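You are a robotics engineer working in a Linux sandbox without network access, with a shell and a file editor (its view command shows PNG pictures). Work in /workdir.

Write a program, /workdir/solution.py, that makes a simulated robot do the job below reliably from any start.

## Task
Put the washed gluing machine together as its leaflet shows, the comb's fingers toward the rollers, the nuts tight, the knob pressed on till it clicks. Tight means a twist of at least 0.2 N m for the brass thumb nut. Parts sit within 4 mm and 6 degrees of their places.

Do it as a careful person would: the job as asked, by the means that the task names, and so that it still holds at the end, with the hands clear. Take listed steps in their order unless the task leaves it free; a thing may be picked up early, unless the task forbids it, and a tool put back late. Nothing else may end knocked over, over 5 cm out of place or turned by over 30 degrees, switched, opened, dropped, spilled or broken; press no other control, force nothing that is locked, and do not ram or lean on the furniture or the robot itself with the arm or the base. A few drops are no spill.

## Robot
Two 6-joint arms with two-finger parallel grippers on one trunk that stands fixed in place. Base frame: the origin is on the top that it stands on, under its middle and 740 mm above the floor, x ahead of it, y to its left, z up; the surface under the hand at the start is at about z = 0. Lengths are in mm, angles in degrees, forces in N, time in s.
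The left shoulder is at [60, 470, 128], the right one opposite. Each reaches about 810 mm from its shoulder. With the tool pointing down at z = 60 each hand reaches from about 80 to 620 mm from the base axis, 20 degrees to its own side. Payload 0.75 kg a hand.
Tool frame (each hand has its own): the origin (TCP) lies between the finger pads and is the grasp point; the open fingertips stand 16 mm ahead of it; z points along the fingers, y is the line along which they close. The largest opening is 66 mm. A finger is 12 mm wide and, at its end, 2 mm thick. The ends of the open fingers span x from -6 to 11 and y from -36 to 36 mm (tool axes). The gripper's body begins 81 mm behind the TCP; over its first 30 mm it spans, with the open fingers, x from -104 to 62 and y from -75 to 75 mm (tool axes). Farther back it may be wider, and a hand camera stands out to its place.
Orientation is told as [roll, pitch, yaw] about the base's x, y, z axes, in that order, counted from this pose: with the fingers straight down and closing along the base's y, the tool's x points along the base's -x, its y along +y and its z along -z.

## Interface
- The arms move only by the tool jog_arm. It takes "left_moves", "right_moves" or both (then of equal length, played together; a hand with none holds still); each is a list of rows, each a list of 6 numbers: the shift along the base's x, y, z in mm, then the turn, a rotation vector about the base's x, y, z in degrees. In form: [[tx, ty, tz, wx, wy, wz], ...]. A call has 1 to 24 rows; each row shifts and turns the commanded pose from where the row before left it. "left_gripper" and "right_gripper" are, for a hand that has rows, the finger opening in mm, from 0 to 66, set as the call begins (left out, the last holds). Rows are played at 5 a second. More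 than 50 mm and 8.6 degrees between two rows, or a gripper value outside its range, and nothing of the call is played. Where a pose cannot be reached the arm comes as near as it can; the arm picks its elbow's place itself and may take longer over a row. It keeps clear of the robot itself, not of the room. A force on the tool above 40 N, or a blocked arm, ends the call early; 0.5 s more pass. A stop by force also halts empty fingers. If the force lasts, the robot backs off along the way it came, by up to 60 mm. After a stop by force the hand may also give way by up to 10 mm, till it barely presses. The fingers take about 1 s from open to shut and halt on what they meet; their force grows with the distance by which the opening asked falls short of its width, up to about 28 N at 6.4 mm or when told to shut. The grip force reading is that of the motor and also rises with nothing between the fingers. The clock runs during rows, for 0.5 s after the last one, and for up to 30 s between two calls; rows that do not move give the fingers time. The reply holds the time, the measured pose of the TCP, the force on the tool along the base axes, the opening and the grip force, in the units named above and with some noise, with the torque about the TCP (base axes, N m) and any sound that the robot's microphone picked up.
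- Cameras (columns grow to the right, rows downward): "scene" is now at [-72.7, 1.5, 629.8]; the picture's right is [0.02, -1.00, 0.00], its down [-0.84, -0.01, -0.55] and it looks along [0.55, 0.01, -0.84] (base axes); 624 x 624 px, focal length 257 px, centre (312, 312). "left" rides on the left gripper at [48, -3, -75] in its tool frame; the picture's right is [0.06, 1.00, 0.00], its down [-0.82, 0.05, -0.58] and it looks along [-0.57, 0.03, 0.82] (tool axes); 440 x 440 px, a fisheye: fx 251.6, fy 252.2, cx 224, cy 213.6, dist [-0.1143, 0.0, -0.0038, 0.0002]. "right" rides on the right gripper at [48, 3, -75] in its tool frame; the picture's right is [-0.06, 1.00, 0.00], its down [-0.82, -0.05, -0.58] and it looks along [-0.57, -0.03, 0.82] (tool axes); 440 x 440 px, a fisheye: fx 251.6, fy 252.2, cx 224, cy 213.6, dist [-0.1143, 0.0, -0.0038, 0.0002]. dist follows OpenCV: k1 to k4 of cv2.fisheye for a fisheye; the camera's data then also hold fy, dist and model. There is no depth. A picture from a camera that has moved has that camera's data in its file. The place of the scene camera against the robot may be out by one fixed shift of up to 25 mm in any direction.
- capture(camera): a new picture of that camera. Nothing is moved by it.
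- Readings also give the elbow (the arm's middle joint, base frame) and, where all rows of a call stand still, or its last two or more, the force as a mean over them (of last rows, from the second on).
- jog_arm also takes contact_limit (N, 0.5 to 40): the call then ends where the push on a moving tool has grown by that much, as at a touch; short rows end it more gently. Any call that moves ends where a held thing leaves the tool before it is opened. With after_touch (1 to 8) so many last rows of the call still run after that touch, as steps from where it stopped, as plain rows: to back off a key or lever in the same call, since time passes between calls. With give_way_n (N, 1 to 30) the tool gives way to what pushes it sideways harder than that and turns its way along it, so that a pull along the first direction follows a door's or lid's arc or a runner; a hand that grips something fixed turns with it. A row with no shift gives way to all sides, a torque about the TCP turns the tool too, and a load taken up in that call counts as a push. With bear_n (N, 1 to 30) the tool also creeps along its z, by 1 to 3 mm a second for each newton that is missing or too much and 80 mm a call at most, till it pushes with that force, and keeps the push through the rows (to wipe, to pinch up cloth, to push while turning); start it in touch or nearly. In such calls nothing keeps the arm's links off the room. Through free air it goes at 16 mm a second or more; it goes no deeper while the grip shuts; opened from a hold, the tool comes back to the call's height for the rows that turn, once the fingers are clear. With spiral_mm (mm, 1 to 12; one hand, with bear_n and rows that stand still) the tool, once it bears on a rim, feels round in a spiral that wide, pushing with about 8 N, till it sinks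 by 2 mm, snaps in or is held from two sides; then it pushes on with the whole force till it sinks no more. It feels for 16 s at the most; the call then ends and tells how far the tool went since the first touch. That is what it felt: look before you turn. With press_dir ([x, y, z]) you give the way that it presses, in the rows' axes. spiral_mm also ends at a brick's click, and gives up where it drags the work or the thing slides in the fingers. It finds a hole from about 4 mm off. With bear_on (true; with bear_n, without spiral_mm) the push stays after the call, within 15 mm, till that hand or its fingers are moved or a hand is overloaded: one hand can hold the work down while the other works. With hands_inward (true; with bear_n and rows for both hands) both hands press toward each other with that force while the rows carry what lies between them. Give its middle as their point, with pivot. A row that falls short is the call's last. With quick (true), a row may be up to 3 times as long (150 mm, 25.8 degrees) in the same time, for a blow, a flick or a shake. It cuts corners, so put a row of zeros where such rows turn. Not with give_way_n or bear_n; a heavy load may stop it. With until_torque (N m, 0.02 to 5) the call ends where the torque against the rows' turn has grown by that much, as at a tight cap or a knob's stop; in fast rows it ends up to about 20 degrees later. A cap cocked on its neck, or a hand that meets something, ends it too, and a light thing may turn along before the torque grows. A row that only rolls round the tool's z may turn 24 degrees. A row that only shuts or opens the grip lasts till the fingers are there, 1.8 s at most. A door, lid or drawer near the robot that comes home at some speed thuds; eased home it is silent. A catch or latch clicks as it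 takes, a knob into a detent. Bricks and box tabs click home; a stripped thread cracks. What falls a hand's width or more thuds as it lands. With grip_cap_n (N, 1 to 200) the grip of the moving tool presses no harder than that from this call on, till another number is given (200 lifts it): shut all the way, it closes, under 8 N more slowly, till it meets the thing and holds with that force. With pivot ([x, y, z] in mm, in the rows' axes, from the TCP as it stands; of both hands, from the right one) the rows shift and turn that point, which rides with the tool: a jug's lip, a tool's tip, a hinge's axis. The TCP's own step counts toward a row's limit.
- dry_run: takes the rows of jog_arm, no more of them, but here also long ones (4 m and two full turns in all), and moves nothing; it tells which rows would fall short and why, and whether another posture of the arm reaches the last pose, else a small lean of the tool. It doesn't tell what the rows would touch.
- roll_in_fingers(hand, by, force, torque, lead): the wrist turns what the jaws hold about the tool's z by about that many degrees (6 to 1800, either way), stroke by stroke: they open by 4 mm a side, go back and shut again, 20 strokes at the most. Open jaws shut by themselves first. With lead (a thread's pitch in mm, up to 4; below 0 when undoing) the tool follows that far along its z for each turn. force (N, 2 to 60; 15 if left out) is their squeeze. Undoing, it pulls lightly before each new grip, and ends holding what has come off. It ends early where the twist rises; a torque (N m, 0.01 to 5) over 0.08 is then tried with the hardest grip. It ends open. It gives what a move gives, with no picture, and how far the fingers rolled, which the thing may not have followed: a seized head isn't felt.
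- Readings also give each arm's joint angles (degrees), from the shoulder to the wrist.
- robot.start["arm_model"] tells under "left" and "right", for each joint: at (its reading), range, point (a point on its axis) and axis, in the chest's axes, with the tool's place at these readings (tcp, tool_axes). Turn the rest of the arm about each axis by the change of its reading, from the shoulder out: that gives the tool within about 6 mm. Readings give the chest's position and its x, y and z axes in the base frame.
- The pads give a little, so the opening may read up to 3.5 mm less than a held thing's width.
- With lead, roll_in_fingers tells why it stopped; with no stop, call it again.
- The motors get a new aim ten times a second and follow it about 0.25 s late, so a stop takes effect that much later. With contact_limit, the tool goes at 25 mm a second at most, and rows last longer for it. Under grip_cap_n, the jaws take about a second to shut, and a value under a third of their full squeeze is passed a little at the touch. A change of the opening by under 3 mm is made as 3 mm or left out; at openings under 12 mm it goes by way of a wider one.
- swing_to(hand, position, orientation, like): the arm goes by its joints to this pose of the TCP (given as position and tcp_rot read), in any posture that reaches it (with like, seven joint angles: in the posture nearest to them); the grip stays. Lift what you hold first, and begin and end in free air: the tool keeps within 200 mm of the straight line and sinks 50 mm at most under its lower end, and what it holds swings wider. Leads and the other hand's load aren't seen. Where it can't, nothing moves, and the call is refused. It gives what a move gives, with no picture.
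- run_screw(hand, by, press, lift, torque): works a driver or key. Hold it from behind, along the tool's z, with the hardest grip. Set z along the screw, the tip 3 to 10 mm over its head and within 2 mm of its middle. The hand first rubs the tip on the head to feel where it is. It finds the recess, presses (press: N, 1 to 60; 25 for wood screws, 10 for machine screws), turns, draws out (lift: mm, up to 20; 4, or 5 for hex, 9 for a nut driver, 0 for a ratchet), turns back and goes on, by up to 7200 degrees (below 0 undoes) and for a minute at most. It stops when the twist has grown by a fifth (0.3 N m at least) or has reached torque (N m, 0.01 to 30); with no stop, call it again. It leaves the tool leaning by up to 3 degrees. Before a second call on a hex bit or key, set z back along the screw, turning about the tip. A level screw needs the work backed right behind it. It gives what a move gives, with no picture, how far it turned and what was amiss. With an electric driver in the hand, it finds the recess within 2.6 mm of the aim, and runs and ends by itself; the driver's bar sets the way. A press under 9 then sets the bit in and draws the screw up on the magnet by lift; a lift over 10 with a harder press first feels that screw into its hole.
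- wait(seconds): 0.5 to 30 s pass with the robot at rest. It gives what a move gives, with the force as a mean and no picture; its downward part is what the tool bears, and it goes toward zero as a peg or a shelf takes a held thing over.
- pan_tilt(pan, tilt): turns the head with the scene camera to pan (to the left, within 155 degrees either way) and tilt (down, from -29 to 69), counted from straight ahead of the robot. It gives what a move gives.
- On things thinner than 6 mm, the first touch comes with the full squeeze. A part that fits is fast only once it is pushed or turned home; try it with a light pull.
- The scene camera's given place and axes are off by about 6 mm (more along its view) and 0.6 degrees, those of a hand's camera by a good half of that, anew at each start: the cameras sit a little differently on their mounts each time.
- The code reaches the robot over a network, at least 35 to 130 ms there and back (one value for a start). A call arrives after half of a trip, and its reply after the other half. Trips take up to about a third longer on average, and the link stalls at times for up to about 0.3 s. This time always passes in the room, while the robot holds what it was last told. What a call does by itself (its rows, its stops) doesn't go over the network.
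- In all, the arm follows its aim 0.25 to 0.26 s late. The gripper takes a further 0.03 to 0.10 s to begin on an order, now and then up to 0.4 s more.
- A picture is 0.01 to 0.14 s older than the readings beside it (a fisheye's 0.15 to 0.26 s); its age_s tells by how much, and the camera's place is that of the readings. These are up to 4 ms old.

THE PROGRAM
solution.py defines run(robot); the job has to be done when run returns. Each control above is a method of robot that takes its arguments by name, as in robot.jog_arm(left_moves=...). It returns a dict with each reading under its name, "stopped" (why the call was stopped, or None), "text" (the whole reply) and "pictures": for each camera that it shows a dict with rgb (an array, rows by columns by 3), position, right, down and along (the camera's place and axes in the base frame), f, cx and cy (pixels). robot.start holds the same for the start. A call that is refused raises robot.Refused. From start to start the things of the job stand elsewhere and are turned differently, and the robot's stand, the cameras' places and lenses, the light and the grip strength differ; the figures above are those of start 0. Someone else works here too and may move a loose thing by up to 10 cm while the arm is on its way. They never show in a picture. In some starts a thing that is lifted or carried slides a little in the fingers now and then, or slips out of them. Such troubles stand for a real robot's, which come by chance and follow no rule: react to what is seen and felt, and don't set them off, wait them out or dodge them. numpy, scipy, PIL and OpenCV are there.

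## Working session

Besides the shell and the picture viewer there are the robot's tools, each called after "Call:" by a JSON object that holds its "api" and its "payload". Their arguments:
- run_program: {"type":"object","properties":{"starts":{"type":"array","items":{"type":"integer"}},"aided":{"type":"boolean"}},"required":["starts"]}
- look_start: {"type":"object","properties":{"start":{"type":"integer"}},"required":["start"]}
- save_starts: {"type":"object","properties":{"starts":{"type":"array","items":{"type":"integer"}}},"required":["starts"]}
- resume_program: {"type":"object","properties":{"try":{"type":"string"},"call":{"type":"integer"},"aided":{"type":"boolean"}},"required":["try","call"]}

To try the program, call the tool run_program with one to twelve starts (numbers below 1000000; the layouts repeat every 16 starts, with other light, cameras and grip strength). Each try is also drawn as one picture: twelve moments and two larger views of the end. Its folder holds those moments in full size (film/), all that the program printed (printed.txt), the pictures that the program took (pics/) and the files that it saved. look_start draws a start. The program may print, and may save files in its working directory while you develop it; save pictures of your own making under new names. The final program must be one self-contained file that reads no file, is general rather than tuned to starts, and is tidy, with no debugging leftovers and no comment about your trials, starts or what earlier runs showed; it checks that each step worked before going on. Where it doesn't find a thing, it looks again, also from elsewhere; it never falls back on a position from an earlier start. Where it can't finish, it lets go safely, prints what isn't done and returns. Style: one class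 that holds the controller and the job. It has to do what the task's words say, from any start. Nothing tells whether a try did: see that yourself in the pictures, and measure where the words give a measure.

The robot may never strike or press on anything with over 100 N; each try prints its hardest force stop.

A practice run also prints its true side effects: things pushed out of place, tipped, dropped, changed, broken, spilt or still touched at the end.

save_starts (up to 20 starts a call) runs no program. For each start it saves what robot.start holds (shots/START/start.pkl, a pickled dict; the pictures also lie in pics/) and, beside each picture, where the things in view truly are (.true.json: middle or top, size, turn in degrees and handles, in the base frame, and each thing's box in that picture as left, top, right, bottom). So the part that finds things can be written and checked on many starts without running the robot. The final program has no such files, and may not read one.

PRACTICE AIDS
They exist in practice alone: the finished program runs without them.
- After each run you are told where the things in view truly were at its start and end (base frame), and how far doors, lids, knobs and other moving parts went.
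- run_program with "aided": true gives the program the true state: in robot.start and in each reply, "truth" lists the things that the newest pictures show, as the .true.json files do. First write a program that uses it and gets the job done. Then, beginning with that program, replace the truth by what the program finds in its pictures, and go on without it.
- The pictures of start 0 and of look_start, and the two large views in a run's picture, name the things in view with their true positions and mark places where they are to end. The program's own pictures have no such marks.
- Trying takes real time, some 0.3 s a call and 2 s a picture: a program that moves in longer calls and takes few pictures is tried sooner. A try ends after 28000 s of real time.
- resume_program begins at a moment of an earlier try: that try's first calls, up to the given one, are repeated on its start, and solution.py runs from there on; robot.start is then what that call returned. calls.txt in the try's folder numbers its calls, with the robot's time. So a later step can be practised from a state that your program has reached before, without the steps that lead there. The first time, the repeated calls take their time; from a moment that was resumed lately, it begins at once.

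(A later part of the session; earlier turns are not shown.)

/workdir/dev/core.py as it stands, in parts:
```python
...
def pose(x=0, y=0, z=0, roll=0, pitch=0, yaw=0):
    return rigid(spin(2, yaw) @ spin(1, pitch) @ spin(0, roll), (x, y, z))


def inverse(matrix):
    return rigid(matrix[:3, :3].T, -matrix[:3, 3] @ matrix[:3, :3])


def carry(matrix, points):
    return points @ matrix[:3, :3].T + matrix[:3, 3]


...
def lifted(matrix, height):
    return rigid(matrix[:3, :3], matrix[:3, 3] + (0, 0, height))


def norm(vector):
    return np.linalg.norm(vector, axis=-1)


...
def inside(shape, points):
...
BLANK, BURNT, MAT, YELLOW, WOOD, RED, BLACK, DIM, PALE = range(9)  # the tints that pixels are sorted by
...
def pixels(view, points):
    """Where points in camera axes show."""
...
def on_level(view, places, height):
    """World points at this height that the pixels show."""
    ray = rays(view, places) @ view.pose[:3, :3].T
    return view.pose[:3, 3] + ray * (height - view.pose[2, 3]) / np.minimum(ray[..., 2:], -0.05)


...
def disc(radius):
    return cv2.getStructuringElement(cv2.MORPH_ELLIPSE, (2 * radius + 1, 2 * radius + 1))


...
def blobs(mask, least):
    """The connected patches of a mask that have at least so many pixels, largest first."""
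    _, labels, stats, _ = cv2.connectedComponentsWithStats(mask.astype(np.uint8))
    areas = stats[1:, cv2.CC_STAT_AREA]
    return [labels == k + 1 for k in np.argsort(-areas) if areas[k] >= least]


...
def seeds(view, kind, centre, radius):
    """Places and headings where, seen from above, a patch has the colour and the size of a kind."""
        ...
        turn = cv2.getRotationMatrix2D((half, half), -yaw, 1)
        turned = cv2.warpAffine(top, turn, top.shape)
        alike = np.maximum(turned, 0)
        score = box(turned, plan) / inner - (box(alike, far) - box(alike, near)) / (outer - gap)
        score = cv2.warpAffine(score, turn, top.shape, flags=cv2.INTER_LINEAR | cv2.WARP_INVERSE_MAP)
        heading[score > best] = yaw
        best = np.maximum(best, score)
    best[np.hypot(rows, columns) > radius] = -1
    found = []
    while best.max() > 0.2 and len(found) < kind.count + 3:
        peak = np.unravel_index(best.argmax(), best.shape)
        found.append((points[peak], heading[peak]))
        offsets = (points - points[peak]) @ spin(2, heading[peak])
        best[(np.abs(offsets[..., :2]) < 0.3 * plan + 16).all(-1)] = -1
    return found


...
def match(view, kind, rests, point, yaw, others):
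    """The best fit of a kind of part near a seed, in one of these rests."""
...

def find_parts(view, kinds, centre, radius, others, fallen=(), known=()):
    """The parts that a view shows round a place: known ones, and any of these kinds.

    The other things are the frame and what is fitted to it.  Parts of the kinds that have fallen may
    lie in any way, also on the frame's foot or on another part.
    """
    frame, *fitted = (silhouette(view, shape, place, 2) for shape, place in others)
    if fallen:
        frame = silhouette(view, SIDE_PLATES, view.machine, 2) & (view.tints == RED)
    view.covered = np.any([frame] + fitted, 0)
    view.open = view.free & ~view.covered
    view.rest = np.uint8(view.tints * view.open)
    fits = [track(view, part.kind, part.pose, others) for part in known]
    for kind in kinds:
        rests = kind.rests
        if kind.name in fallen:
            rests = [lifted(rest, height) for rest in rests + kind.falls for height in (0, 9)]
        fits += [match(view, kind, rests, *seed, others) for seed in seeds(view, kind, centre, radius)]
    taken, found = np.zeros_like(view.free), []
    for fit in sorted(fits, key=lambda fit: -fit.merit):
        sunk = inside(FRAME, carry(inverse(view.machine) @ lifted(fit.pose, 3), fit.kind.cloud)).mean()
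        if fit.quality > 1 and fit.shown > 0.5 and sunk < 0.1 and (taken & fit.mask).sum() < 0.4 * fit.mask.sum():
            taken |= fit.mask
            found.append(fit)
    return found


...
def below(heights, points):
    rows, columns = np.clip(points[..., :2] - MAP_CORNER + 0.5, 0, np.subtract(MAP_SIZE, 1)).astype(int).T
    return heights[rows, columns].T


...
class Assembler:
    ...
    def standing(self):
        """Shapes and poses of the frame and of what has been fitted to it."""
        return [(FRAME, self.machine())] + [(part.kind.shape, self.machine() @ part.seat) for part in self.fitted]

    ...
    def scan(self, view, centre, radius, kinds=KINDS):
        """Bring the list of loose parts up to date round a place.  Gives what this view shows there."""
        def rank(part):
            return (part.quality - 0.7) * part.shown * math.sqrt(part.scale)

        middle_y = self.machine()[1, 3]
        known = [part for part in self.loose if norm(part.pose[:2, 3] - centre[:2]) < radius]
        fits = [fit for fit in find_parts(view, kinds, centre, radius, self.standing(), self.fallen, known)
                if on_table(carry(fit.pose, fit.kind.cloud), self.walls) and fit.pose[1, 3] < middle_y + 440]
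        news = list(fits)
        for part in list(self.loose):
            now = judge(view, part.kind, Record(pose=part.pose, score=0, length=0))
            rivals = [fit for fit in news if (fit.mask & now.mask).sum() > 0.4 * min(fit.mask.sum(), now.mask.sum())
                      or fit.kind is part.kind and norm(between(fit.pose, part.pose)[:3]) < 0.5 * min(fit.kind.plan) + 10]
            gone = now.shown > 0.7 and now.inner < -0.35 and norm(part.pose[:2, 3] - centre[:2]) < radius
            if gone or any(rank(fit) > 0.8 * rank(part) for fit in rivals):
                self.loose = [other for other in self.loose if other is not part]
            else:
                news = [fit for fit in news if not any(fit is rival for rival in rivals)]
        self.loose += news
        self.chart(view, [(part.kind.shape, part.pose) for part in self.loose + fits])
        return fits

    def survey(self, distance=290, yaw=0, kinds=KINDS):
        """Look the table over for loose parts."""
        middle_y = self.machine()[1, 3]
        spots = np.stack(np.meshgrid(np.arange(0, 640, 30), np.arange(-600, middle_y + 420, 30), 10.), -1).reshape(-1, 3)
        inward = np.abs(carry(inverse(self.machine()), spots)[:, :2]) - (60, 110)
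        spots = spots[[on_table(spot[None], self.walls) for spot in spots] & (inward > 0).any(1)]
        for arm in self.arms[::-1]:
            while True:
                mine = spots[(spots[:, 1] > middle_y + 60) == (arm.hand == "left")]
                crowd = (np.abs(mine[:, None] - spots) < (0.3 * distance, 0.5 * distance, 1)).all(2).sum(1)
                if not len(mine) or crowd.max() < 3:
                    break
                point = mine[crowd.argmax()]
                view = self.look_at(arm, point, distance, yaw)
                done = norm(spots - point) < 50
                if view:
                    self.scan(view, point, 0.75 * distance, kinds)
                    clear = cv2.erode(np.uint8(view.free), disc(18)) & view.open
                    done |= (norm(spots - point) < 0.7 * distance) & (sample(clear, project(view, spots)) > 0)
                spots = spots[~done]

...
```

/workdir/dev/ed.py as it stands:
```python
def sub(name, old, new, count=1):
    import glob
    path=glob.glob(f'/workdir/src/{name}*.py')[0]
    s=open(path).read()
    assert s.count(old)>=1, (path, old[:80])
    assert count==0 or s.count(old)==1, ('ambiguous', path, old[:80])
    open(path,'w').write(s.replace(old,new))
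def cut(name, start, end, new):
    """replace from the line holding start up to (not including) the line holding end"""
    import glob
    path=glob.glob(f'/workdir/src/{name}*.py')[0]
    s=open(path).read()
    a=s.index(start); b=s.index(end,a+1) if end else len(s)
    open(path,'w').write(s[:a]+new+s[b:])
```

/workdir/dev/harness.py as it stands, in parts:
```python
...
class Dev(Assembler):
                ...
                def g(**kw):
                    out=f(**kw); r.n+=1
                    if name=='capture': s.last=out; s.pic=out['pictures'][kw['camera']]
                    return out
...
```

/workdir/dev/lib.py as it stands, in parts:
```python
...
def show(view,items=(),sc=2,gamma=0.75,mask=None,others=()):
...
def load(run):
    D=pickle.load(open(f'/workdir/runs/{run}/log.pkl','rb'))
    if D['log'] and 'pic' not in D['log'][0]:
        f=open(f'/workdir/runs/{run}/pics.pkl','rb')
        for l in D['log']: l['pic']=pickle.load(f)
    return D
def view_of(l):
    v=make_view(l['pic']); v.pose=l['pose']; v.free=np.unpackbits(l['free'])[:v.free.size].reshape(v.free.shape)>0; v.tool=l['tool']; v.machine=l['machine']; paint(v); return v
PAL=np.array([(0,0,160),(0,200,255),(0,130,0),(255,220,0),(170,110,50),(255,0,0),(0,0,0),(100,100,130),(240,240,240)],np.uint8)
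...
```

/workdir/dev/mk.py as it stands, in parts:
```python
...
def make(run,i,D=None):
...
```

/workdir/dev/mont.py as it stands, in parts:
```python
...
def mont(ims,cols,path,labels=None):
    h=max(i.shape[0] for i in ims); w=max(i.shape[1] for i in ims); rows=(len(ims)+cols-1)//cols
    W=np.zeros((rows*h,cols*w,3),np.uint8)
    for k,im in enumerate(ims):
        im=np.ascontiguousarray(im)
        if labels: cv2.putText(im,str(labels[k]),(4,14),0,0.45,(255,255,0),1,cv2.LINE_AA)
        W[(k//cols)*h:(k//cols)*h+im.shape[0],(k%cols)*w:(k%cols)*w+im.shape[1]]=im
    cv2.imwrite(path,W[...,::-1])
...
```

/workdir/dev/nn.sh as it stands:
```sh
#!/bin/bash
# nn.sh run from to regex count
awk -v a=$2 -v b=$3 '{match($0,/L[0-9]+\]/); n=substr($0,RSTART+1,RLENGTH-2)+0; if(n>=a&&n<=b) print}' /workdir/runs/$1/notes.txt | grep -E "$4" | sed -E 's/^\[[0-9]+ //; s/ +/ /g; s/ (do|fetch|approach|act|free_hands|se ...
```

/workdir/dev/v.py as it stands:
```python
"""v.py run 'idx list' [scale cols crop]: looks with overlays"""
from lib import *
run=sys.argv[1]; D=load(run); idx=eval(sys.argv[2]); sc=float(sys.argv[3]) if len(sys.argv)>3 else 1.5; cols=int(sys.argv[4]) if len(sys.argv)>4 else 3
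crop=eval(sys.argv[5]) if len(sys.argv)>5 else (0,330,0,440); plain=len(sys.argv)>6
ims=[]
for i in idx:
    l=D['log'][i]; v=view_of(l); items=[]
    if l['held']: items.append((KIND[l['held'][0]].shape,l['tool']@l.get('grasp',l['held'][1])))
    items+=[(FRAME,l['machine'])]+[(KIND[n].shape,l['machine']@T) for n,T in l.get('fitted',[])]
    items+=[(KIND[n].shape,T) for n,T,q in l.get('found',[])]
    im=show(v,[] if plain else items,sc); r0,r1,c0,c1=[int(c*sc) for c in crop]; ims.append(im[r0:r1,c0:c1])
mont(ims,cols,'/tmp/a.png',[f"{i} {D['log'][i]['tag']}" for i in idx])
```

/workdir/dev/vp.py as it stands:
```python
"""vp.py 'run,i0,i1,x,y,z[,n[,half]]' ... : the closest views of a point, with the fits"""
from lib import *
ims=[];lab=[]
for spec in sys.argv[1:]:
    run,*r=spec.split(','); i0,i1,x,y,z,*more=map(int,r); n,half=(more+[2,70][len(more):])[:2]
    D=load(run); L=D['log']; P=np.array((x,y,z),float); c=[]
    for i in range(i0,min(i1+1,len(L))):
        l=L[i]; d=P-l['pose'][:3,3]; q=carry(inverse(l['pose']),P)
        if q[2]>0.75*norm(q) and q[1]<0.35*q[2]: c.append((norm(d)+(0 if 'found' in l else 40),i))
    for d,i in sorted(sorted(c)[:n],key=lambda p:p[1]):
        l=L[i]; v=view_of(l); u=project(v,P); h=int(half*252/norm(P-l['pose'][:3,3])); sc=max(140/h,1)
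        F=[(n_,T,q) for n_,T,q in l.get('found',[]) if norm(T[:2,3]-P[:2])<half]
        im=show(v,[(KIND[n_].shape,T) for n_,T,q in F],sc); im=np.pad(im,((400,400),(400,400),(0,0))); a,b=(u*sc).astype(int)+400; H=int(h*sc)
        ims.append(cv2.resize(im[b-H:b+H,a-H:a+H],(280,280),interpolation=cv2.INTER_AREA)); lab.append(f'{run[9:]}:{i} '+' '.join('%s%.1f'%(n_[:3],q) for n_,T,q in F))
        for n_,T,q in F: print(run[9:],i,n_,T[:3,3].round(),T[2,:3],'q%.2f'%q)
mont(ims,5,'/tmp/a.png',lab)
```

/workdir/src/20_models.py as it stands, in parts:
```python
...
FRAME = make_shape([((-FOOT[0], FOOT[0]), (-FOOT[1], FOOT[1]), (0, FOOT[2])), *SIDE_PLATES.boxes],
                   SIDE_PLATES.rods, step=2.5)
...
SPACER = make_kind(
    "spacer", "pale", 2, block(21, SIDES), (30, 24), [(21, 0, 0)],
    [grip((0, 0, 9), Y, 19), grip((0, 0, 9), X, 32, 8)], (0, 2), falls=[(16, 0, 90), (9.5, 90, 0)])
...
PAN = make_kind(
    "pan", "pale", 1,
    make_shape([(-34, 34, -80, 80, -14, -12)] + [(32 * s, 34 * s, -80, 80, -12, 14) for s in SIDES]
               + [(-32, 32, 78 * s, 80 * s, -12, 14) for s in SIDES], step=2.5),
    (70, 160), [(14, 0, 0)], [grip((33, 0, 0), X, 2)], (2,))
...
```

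```bash
cd /workdir/dev; cat > t2.py <<'EOF'
from mk import *
D=load('041_start3'); ims=[];lab=[]
for i,kind in ((9,PAN),(208,SPACER),(212,SPACER),(209,SPACER)):
    a,arm,l,D=make('041_start3',i,D); v=view_of(l)
    F=find_parts(v,[kind],l['centre'],l['radius'],a.standing(),set())
    print(i,l['centre'].round(),l['radius'],[ (t['name'],np.round(t['centre'])) for t in l['truth'] or [] if 'pan' in t['name'] or 'spacer' in t['name']])
    it=[]
    for p,yaw in seeds(v,kind,l['centre'],l['radius']):
        f=match(v,kind,kind.rests,p,yaw,a.standing()); it.append((kind.shape,f.pose))
        print('    ',p.round(),f.pose[:3,3].round(),f.pose[2,:3].round(1),'s%.2f in%.2f ring%.2f q%.2f m%.0f sh%.2f'%(f.score,f.inner,f.ring,f.quality,f.merit,f.shown),any(norm(g.pose[:3,3]-f.pose[:3,3])<1 for g in F), below(a.walls,f.pose[:3,3]))
    ims+=[show(v,it,1,1)[:340],PAL[v.tints][:340]]; lab+=[str(i)]*2
mont(ims,4,'/tmp/a.png',lab)
EOF
python t2.py
```

```text
9 [420.00  30.00  10.00] 217.5 []
     [478.00 -62.00  14.00] [487.00 -59.00  13.00] [-0.00 -0.00  1.00] s0.35 in0.90 ring0.27 q0.98 m681 sh0.71 False 54.378296
     [528.00 -26.00  14.00] [536.00 -24.00  13.00] [-0.00  0.00  1.00] s0.25 in0.76 ring0.38 q0.63 m548 sh1.00 False 4.0
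     [564.00 134.00  14.00] [574.00 120.00  14.00] [ 0.00 -0.00  1.00] s0.26 in0.51 ring0.28 q0.48 m336 sh0.71 False -30.181396
     [604.00 144.00  14.00] [628.00 148.00  14.00] [ 0.00 -0.00  1.00] s0.27 in0.60 ring0.54 q0.34 m310 sh0.98 False -18.0
208 [ 200.00 -255.00    0.00] 160 []
     [ 276.00 -301.00   21.00] [ 268.00 -300.00   21.00] [0.00 0.00 1.00] s0.60 in0.20 ring0.00 q0.80 m65 sh1.00 False 289.42017
     [  90.00 -221.00   21.00] [ 103.00 -228.00   21.00] [-0.00  0.00  1.00] s0.02 in0.50 ring0.38 q0.14 m29 sh1.00 False 222.90236
     [ 150.00 -213.00   21.00] [ 144.00 -206.00   21.00] [-0.00  0.00  1.00] s0.02 in0.50 ring0.41 q0.11 m33 sh1.00 False 226.02284
212 [ 145.00 -350.00    0.00] 160 []
     [ 269.00 -298.00   21.00] [ 268.00 -300.00   21.00] [-0.00  0.00  1.00] s0.57 in0.50 ring0.00 q1.07 m111 sh1.00 True 289.42017
     [ 109.00 -286.00   21.00] [ 108.00 -283.00   21.00] [0.00 0.00 1.00] s0.02 in0.50 ring0.34 q0.17 m35 sh1.00 False 278.88684
     [ 167.00 -216.00   21.00] [ 159.00 -215.00   21.00] [ 0.00 -0.00  1.00] s0.03 in0.50 ring0.42 q0.10 m37 sh1.00 False 242.24138
     [  17.00 -256.00   21.00] [  29.00 -252.00   21.00] [ 0.00 -0.00  1.00] s0.02 in0.50 ring0.44 q0.08 m28 sh1.00 False 232.33179
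209 [ 105.00 -200.00    0.00] 160 []
     [ 129.00 -182.00   21.00] [ 127.00 -172.00   21.00] [0.00 0.00 1.00] s0.02 in0.49 ring0.33 q0.18 m45 sh1.00 False 188.6757
     [ 157.00 -156.00   21.00] [ 145.00 -152.00   21.00] [0.00 0.00 1.00] s0.02 in0.50 ring0.43 q0.08 m45 sh0.78 False 183.59364
     [ -21.00 -120.00   21.00] [ -13.00 -120.00   21.00] [ 0.00 -0.00  1.00] s0.02 in0.49 ring0.35 q0.16 m30 sh0.99 False 95.0
     [   5.00 -202.00   21.00] [   5.00 -192.00   21.00] [-0.00 -0.00  1.00] s0.02 in0.50 ring0.40 q0.11 m30 sh1.00 False 167.9845
     [127.00 -98.00  21.00] [ 117.00 -107.00   21.00] [-0.00 -0.00  1.00] s0.02 in0.50 ring0.50 q0.03 m44 sh0.95 False 132.78456
```

View /tmp/a.png

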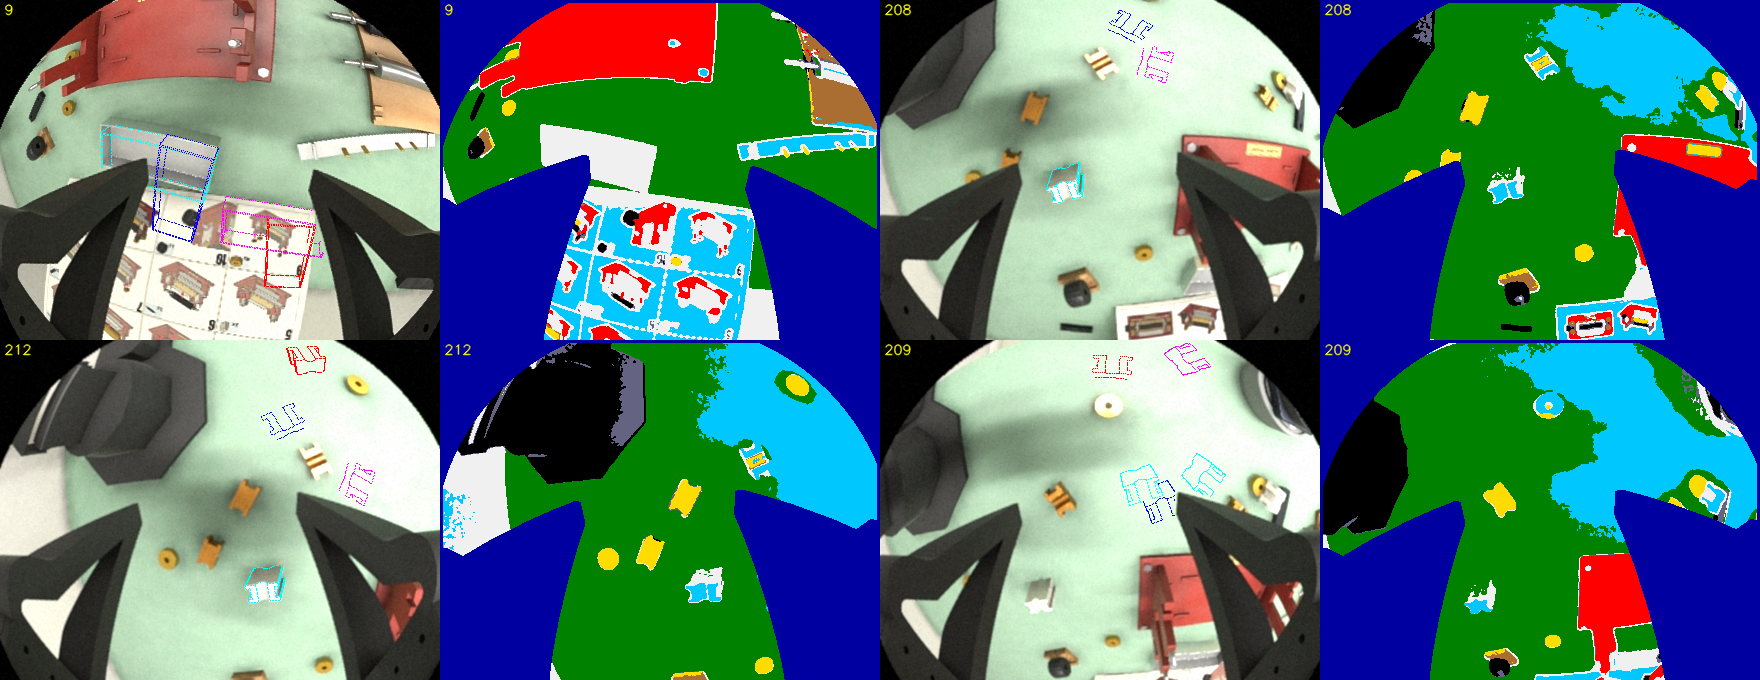

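```bash
cd /workdir/dev; python - <<'EOF'
from mk import *
D=load('041_start3'); l=D['log'][209]; v=view_of(l); print(on_level(v,np.array((392,153.)),10))
for i in range(208,240):
    l=D['log'][i]
    if 'centre' in l: print(i,l['hand'][0],l['centre'][:2].round(),l['radius'],end='; ')
EOF
python vp.py 041_start3,208,260,75,-20,10,10,90
```

```text
[134.80   5.65  10.00]
208 r [ 200.00 -255.00] 160; 209 r [ 105.00 -200.00] 160; 210 r [ 255.00 -350.00] 160; 211 r [ 200.00 -145.00] 160; 212 r [ 145.00 -350.00] 160; 213 r [ 295.00 -200.00] 160; 214 r [  90.00 -255.00] 160; 215 l [120.00  30.00] 180.0; 216 l [420.00  30.00] 180.0; 217 l [300.00 210.00] 180.0; 218 l [570.00 270.00] 180.0; 219 l [ 60.00 240.00] 180.0; 220 l [240.00 300.00] 180.0; 221 l [360.00  30.00] 180.0; 222 l [ 0.00 90.00] 180.0; 223 l [450.00 300.00] 180.0; 224 l [210.00  90.00] 180.0; 225 r [ 240.00 -510.00] 180.0; 226 r [ 480.00 -510.00] 180.0; 227 r [ 180.00 -270.00] 180.0; 228 r [ 420.00 -270.00] 180.0; 229 r [ 570.00 -330.00] 180.0; 230 r [  60.00 -180.00] 180.0; 231 r [ 360.00 -120.00] 180.0; 232 r [ 390.00 -420.00] 180.0; 233 r [ 570.00 -510.00] 180.0; 234 r [   0.00 -360.00] 180.0; 235 r [ 200.00 -255.00] 160; 236 r [ 105.00 -200.00] 160; 237 r [ 255.00 -350.00] 160; 238 r [ 200.00 -145.00] 160; 239 r [ 145.00 -350.00] 160; 3 215 spacer [141.00  -2.00   9.00] [ 0.00  1.00 -0.01] q1.42
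3 222 spacer [138.00  -1.00  18.00] [ 0.05  0.91 -0.40] q1.16
3 242 spacer [140.00  -3.00  10.00] [ 0.00  1.00 -0.00] q1.39
3 250 spacer [145.00 -12.00  10.00] [ 0.00  1.00 -0.00] q1.07
```

View /tmp/a.png

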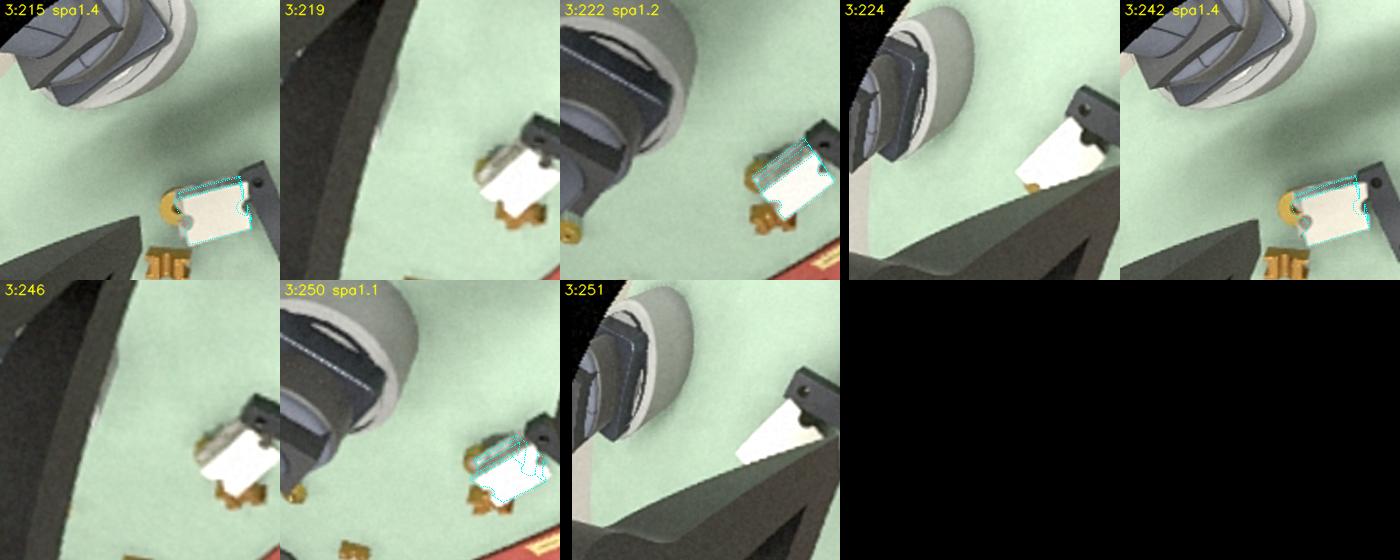

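```bash
cd /workdir/dev; ./nn.sh 041_start3 205 300 "PLAN|SETBACK|DROPPED|RESULT|refit|gap|miss" 30; python - <<'EOF'
from mk import *
D=load('041_start3')
for i in (215,242):
    l=D['log'][i]; print([(t['name'][:12],np.round(t['centre']),t['tilt']) for t in l['truth'] or [] if norm(np.array(t['centre'][:2])-(140,0))<70])
    print([(n,T[:3,3].round()) for n,T in D['log'][i+1]['things'] if norm(T[:2,3]-(140,0))<70])
EOF
```

```text
1454s L205] refit 0.48 [0.15 0.09 1.24 0.02 0.17 0.00]
1459s L206] refit 0.62 [-1.25 -0.56 -2.39 -0.77 2.17 -0.81]
1461s L206] miss [ 0.80 0.34 0.62 0.50 -2.24 -0.74]
1462s L206] gap 18.3 31.4
1471s L207] DROPPED spacer [ 200.14 -255.00 224.18]
1471s L207] SETBACK the spacer was let fall
1671s L234] SETBACK no spacer is seen within reach
1865s L260] SETBACK no spacer is seen within reach
2065s L286] SETBACK no spacer is seen within reach
[]
[('bearing', array([162.00, -51.00,   6.00])), ('nut', array([128.00, -20.00,   8.00])), ('cap bar', array([161.00,  31.00,   6.00]))]
[]
[('bearing', array([162.00, -51.00,   6.00])), ('nut', array([128.00, -20.00,   8.00])), ('cap bar', array([160.00,  31.00,   6.00]))]
```

```bash
cd /workdir/dev; cat > p2.py <<'EOF'
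from ed import *
sub('35','''def find_parts(''','''def clash(first, second, fallen):
    """Whether two fits claim the same pixels.  A fallen part may lie on one of another colour."""
    colours = {fit.kind.coats[0][0].replace("mirror", "pale") for fit in (first, second)}
    if len(colours) > 1 and {first.kind.name, second.kind.name} & fallen:
        return False
    return (first.mask & second.mask).sum() > 0.4 * min(first.mask.sum(), second.mask.sum())


def find_parts(''')
sub('35','others, fallen=(), known=()):','others, fallen, known=()):')
cut('35','    taken, found =','    return found','''    found = []
    for fit in sorted(fits, key=lambda fit: -fit.merit):
        sunk = inside(FRAME, carry(inverse(view.machine) @ lifted(fit.pose, 3), fit.kind.cloud)).mean()
        if fit.quality > 1 and fit.shown > 0.5 and sunk < 0.1 and not any(clash(fit, other, fallen) for other in found):
            found.append(fit)
''')
sub('50','if (fit.mask & now.mask).sum() > 0.4 * min(fit.mask.sum(), now.mask.sum())','if clash(fit, now, self.fallen)')
sub('50','''                    clear = cv2.erode(np.uint8(view.free), disc(18)) & view.open
''','''                    glare = np.any([~view.free] + blobs(view.tints == BURNT, 2500), 0)
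                    clear = cv2.erode(np.uint8(~glare), disc(18)) & view.open
''')
EOF
python p2.py; python r_drop.py 041; python vp.py 041_start10,150,260,381,-20,15,4,130 041_start7,155,175,330,250,15,3,150;  ./nn.sh 041_start15 184 230 "PLAN|SETBACK|DROPPED|RESULT|refit|gap|miss" 12;  ./nn.sh 041_start7 154 230 "PLAN|SETBACK|DROPPED|RESULT|refit|gap|miss" 12
```

```text
041_start10
    nut True tries 3 time 178 | L29 from (289,-305,57) -> (215,18,7) tilt 0 plans 5 end L47
    nut False tries 7 time 610 | L73 from (273,-246,160) -> (279,-205,15) tilt 180 FRAME plans 5 end L167
    comb False tries 7 time 1526 | L184 from (365,-17,184) -> (381,-20,21) tilt 39 plans 0 end L346
041_start12
    nut True tries 3 time 90 | L29 from (341,-522,14) unseen plans 1 end L35
    bearing True tries 3 time 102 | L49 from (71,-218,164) unseen plans 1 end L56
    nut True tries 3 time 140 | L59 from (318,-113,129) unseen plans 3 end L72
    nut False tries 7 time 810 | L136 from (215,-398,61) unseen plans 4 end L249
    bearing True tries 3 time 251 | L264 from (163,-131,165) -> (319,11,10) tilt 90 plans 4 end L290
    brass roller False tries 7 time 772 | L294 from (205,-52,137) -> (204,-58,41) tilt 90 FRAME plans 0 end L375
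041_start14
    cap bar False tries 1 time 41 | None plans 5 end L49
    bearing False tries 1 time 37 | None plans 6 end L49
    nut False tries 1 time 40 | None plans 7 end L49
    spacer False tries 1 time 38 | None plans 8 end L49
    comb False tries 7 time 159 | L53 from (210,199,171) -> (193,189,26) tilt 103 plans 0 end L64
    nut False tries 7 time 752 | L80 from (333,-373,94) -> (345,-410,59) tilt 179 plans 9 end L179
    rubber roller True tries 3 time 95 | L221 from (236,154,192) -> (241,174,28) tilt 100 plans 1 end L228
    nut False tries 7 time 1478 | None plans 12 end L417
041_start15
    brass roller False tries 7 time 802 | L185 from (206,79,217) unseen plans 5 end L309
    steel roller none | None plans 1 end L319
041_start2
    nut True tries 3 time 133 | L65 from (106,-109,71) -> (37,-99,7) tilt 0 plans 3 end L80
    cap bar True tries 3 time 203 | L146 from (324,-301,41) -> (322,-306,6) tilt 0 plans 1 end L177
    bearing False tries 7 time 1109 | L180 from (282,-119,150) unseen plans 0 end L338
041_start3
    nut True tries 3 time 83 | L26 from (105,-115,41) unseen plans 2 end L34
    bearing True tries 6 time 1001 | L46 from (162,-173,84) unseen plans 2 end L190
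    spacer False tries 7 time 914 | L207 from (200,-255,224) unseen plans 0 end L320
041_start5
    nut True tries 3 time 209 | L32 from (384,-246,130) -> (431,-206,7) tilt 180 plans 7 end L58
    bearing False tries 7 time 637 | L74 from (495,-541,122) -> (563,-572,10) tilt 90 plans 0 end L160
    rubber roller False tries 7 time 706 | L317 from (252,289,80) -> (279,288,28) tilt 90 plans 0 end L430
041_start7
    nut True tries 3 time 82 | L30 from (194,-238,26) unseen plans 1 end L36
    nut False tries 7 time 562 | L68 from (271,-146,151) unseen plans 5 end L144
    comb False tries 7 time 1255 | L155 from (364,155,174) unseen plans 3 end L301
10 193 pan [410.00 -98.00  15.00] [ 0.02 -0.01  1.00] q1.33
10 222 pan [410.00 -98.00  13.00] [-0.00 -0.01  1.00] q1.05
10 247 pan [409.00 -99.00  13.00] [0.00 0.01 1.00] q1.00
7 157 comb [354.00 167.00  18.00] [ 1.00  0.01 -0.00] q1.41
1391s L184] refit 0.69 [ 0.15 -0.60 -0.79 -0.52 -0.04 -0.17]
1393s L184] miss [ 0.03 1.20 -0.61 -0.01 0.92 -0.13]
1395s L184] gap 51.5 33.1
1402s L185] DROPPED brass roller [205.79 78.80 216.77]
1402s L185] SETBACK the brass roller was let fall
1585s L213] PLAN brass roller left 4.81 True [211.50 110.57 44.49] tool z [ 0.28 -0.02 -0.96] x [0.39 0.91 0.10]
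1596s L214] SETBACK no brass roller is seen within reach
1607s L215] PLAN brass roller left 5.69 True [222.56 103.53 44.05] tool z [ 0.26 -0.06 -0.96] x [-0.41 -0.91 -0.05]
1615s L216] refit 0.24 [-0.21 1.32 5.01 -2.76 1.39 -1.03]
1615s L216] SETBACK the brass roller does not lie where it was seen
1659s L222] PLAN brass roller left 20.22 True [222.37 127.78 33.74] tool z [ 0.51 -0.07 -0.86] x [0.33 0.94 0.12]
1672s L223] refit 0.19 [-0.38 1.17 1.29 -0.53 0.23 -0.47]
1107s L154] refit 0.66 [-0.13 -0.21 -0.11 -0.04 1.15 -0.02]
1109s L154] miss [ 0.18 2.10 1.02 -0.22 0.38 0.46]
1110s L154] gap 5.3 25.9
1116s L155] DROPPED comb [364.00 155.00 173.68]
1116s L155] SETBACK the comb was let fall
1123s L156] PLAN comb left 10.17 False [355.56 166.55 19.78] tool z [ 0.04 -0.02 -1.00] x [-0.32 -0.95 0.00]
1134s L157] refit 0.88 [-0.36 -1.03 1.13 -0.09 0.08 0.00]
1144s L158] refit 0.85 [ 0.08 -0.36 0.21 -0.01 -0.22 -0.10]
1145s L158] miss [-0.06 0.52 -1.35 -0.24 0.04 -0.39]
1146s L158] gap 21.3 25.7
1163s L161] PLAN comb left 57.79 False [430.05 441.48 6.30] tool z [ 0.61 0.35 -0.71] x [-0.61 -0.35 -0.71]
1172s L162] refit 0.7 [ 0.69 0.35 1.43 0.81 -0.79 1.17]
```

```bash
cd /workdir/dev; ./nn.sh 041_start7 158 230 "PLAN|SETBACK|DROPPED|RESULT|refit|gap|miss|set" 16; python vp.py 041_start10,185,260,381,-20,15,3,130 041_start15,186,230,215,110,35,4,140 041_start12,295,330,204,-58,41,3,150 041_start5,318,360,279,288,28,3,140 041_start14,54,64,193,189,26,2,140 | cut -c1-70
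```

```text
1144s L158] refit 0.85 [ 0.08 -0.36 0.21 -0.01 -0.22 -0.10]
1145s L158] miss [-0.06 0.52 -1.35 -0.24 0.04 -0.39]
1146s L158] gap 21.3 25.7
1160s L160] set [ 0.05 1.48 -0.56 0.19 -0.06 0.48]
1163s L161] PLAN comb left 57.79 False [430.05 441.48 6.30] tool z [ 0.61 0.35 -0.71] x [-0.61 -0.35 -0.71]
1172s L162] refit 0.7 [ 0.69 0.35 1.43 0.81 -0.79 1.17]
1179s L163] refit 0.68 [ 0.36 0.66 0.19 0.04 -0.04 -0.01]
1181s L163] miss [-0.22 -1.08 0.07 -0.06 -0.17 -0.15]
1182s L163] gap 59.3 26.0
1195s L165] set [ 0.20 -1.62 2.34 0.06 -0.16 0.10]
1199s L166] PLAN comb left 0.77 True [430.20 438.38 11.00] tool z [ 0.14 -0.08 -0.99] x [-0.86 0.49 -0.16]
1207s L167] refit 0.53 [-0.17 2.76 0.71 1.50 -1.58 -0.41]
1215s L168] refit 0.46 [ 0.16 -0.32 -0.47 -1.51 1.24 0.11]
1218s L168] SETBACK the left arm was halted: stopped in row 3 (left hand): the force on the tool passed its limit at 47 N (the rea
1433s L195] SETBACK no comb is seen within reach
1656s L221] SETBACK no comb is seen within reach
10 193 pan [410.00 -98.00  15.00] [ 0.02 -0.01  1.00] q1.33
10 222 pan [410.00 -98.00  13.00] [-0.00 -0.01  1.00] q1.05
10 247 pan [409.00 -99.00  13.00] [0.00 0.01 1.00] q1.00
15 214 comb [246.00 105.00  18.00] [-0.17 -0.10  0.98] q1.06
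15 214 knob [203.00 187.00  31.00] [-0.00 -0.07  1.00] q1.14
15 223 rubber roller [202.00 228.00  29.00] [-0.00  0.00  1.00] q1.44
15 224 brass roller [228.00 117.00  40.00] [-0.00 -0.00  1.00] q1.09
15 224 rubber roller [203.00 225.00  28.00] [-0.00 -0.01  1.00] q1.40
15 224 comb [329.00 145.00  14.00] [-0.14  0.01  0.99] q1.32
15 224 cap bar [338.00 105.00   6.00] [-0.00  0.00  1.00] q1.37
15 224 cap bar [164.00  -8.00   6.00] [ 0.01 -0.01  1.00] q1.08
15 224 nut [131.00  44.00   6.00] [0.00 0.00 1.00] q1.73
12 295 brass roller [205.00 -51.00  39.00] [0.00 0.01 1.00] q1.53
12 295 spacer [ 320.00 -121.00   20.00] [-0.00  0.00  1.00] q1.41
12 295 bearing [ 78.00 -80.00   8.00] [-0.00 -0.00  1.00] q1.67
12 296 brass roller [205.00 -51.00  40.00] [0.00 0.01 1.00] q1.55
12 296 spacer [ 320.00 -121.00   21.00] [ 0.01 -0.00  1.00] q1.40
12 296 bearing [ 78.00 -80.00   8.00] [ 0.00 -0.00  1.00] q1.69
12 322 brass roller [204.00 -51.00  39.00] [-0.00  0.01  1.00] q1.60
5 319 brass roller [186.00 293.00  37.00] [-0.00  0.00  1.00] q1.59
5 319 rubber roller [285.00 286.00  27.00] [ 0.00 -0.01  1.00] q1.40
5 319 steel roller [319.00 281.00  21.00] [-0.00 -0.01  1.00] q1.18
5 320 brass roller [186.00 293.00  37.00] [-0.00 -0.01  1.00] q1.48
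5 320 rubber roller [285.00 286.00  27.00] [ 0.00 -0.00  1.00] q1.41
5 320 steel roller [317.00 280.00  24.00] [0.00 0.01 1.00] q1.14
5 348 brass roller [186.00 293.00  36.00] [-0.00 -0.00  1.00] q1.53
5 348 rubber roller [285.00 286.00  27.00] [-0.00  0.00  1.00] q1.38
5 348 steel roller [319.00 281.00  20.00] [-0.00 -0.00  1.00] q1.16
14 55 brass roller [144.00 228.00  38.00] [ 0.00 -0.01  1.00] q1.59
14 55 rubber roller [210.00 246.00  27.00] [-0.00  0.02  1.00] q1.49
14 55 comb [199.00 192.00  15.00] [ 1.00 -0.02  0.09] q1.07
14 55 steel roller [269.00 264.00  27.00] [ 0.00 -0.00  1.00] q1.21
14 58 brass roller [144.00 228.00  38.00] [ 0.00 -0.01  1.00] q1.61
14 58 rubber roller [210.00 246.00  28.00] [-0.00  0.01  1.00] q1.50
14 58 comb [197.00 195.00  11.00] [ 0.99  0.08 -0.10] q1.05
14 58 steel roller [270.00 264.00  27.00] [0.00 0.00 1.00] q1.20
```

View /tmp/a.png

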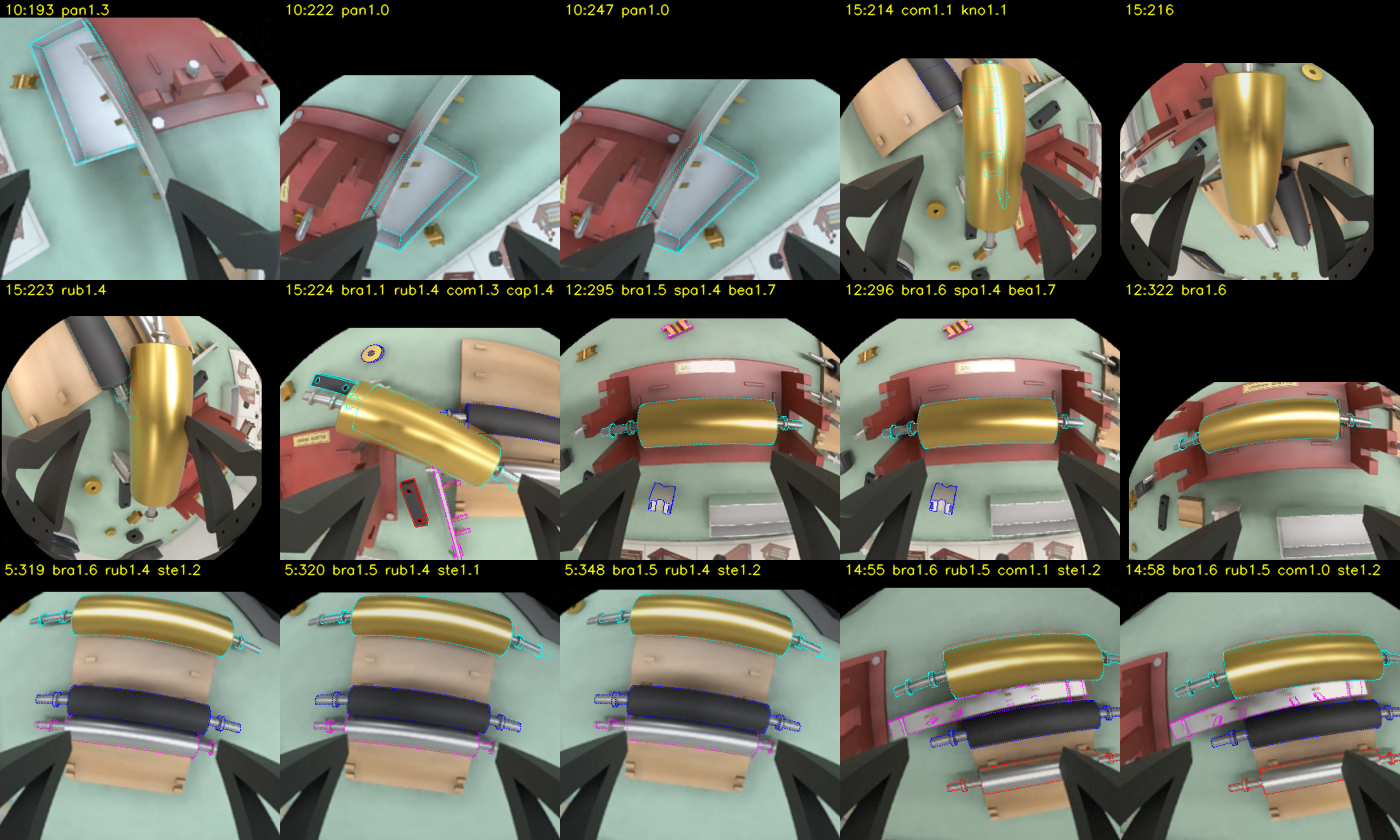

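```bash
cd /workdir/runs; for d in 03[3-7]_* 040_*; do [ -f $d/notes.txt ] && echo "$d: $(grep -E 'SETBACK the .* slipped' $d/notes.txt | sed -E 's/.*SETBACK the (.*) slipped out of the (.*) hand (.*)/\1/' | tr '\n' ',') $(grep -o 'undone.*wall' $d/printed.txt | cut -c1-30)"; done
```

```text
033_start19:  
034_start19:  
035_start19:  
036_start32:  undone [4, 5, 6, 7, 8, 9, 10, 
036_start35: steel roller, undone [5, 6, 7, 8, 9, 10, 11,
036_start40: brass roller, undone [3, 4, 5, 6, 7, 8, 9, 1
036_start42: nut, undone [16, 17] wall
036_start45: bearing, undone [4, 5, 6, 7, 8, 9, 10, 
037_start48: comb, undone [] wall
037_start49:  undone [] wall
037_start50:  undone [] wall
037_start51: steel roller,cap bar, undone [] wall
037_start52:  undone [] wall
037_start56:  undone [9, 10, 11, 12, 13, 14,
037_start58:  undone [4, 5, 6, 7, 8, 9, 10, 
037_start61: bearing, undone [4, 5, 6, 7, 8, 9, 10, 
040_start69:  undone [14, 15, 16, 17] wall
040_start70:  undone [] wall
040_start71: brass roller,rubber roller,nut,nut,nut, undone [] wall
040_start72: bearing,bearing,cap bar,nut,nut, undone [13, 14, 15, 16, 17] wa
040_start73:  undone [] wall
040_start75: comb,nut, undone [] wall
040_start76:  undone [] wall
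040_start77: cap bar, undone [12, 13, 14, 15, 16, 17
```

```bash
cd /workdir/dev; python v.py 041_start7 "[163,164,165,166,167,168,169,170]" 1 4 "(0,340,0,440)"; grep -E "L16[5-9]\]" ../runs/041_start7/notes.txt | cut -c1-220
```

```text
[508 1192s L165] hold 0.69 468 [-0.05  0.00 -0.24  0.04  1.03  0.04] frame 0.00 0
[510 1195s L165] set [ 0.20 -1.62  2.34  0.06 -0.16  0.10]
[514 1199s L166] PLAN comb left 0.77 True [430.20 438.38  11.00] tool z [ 0.14 -0.08 -0.99] x [-0.86  0.49 -0.16]
[516 1207s L167] scan []
[516 1207s L167] refit 0.53 [-0.17  2.76  0.71  1.50 -1.58 -0.41]
[519 1215s L167] line_up 2 [-0.07 -0.70  0.58] [-0.22 -0.37 -0.09]
[520 1215s L168] refit 0.46 [ 0.16 -0.32 -0.47 -1.51  1.24  0.11]
[522 1218s L168] STOP stopped in row 3 (left hand): the force on the tool passed its limit at 47 N (the readings
[522 1218s L168] SETBACK the left arm was halted: stopped in row 3 (left hand): the force on the tool passed its limit at 47 N (the readings are from after the stop); the commanded pose is now the measured one fetch:1654
```

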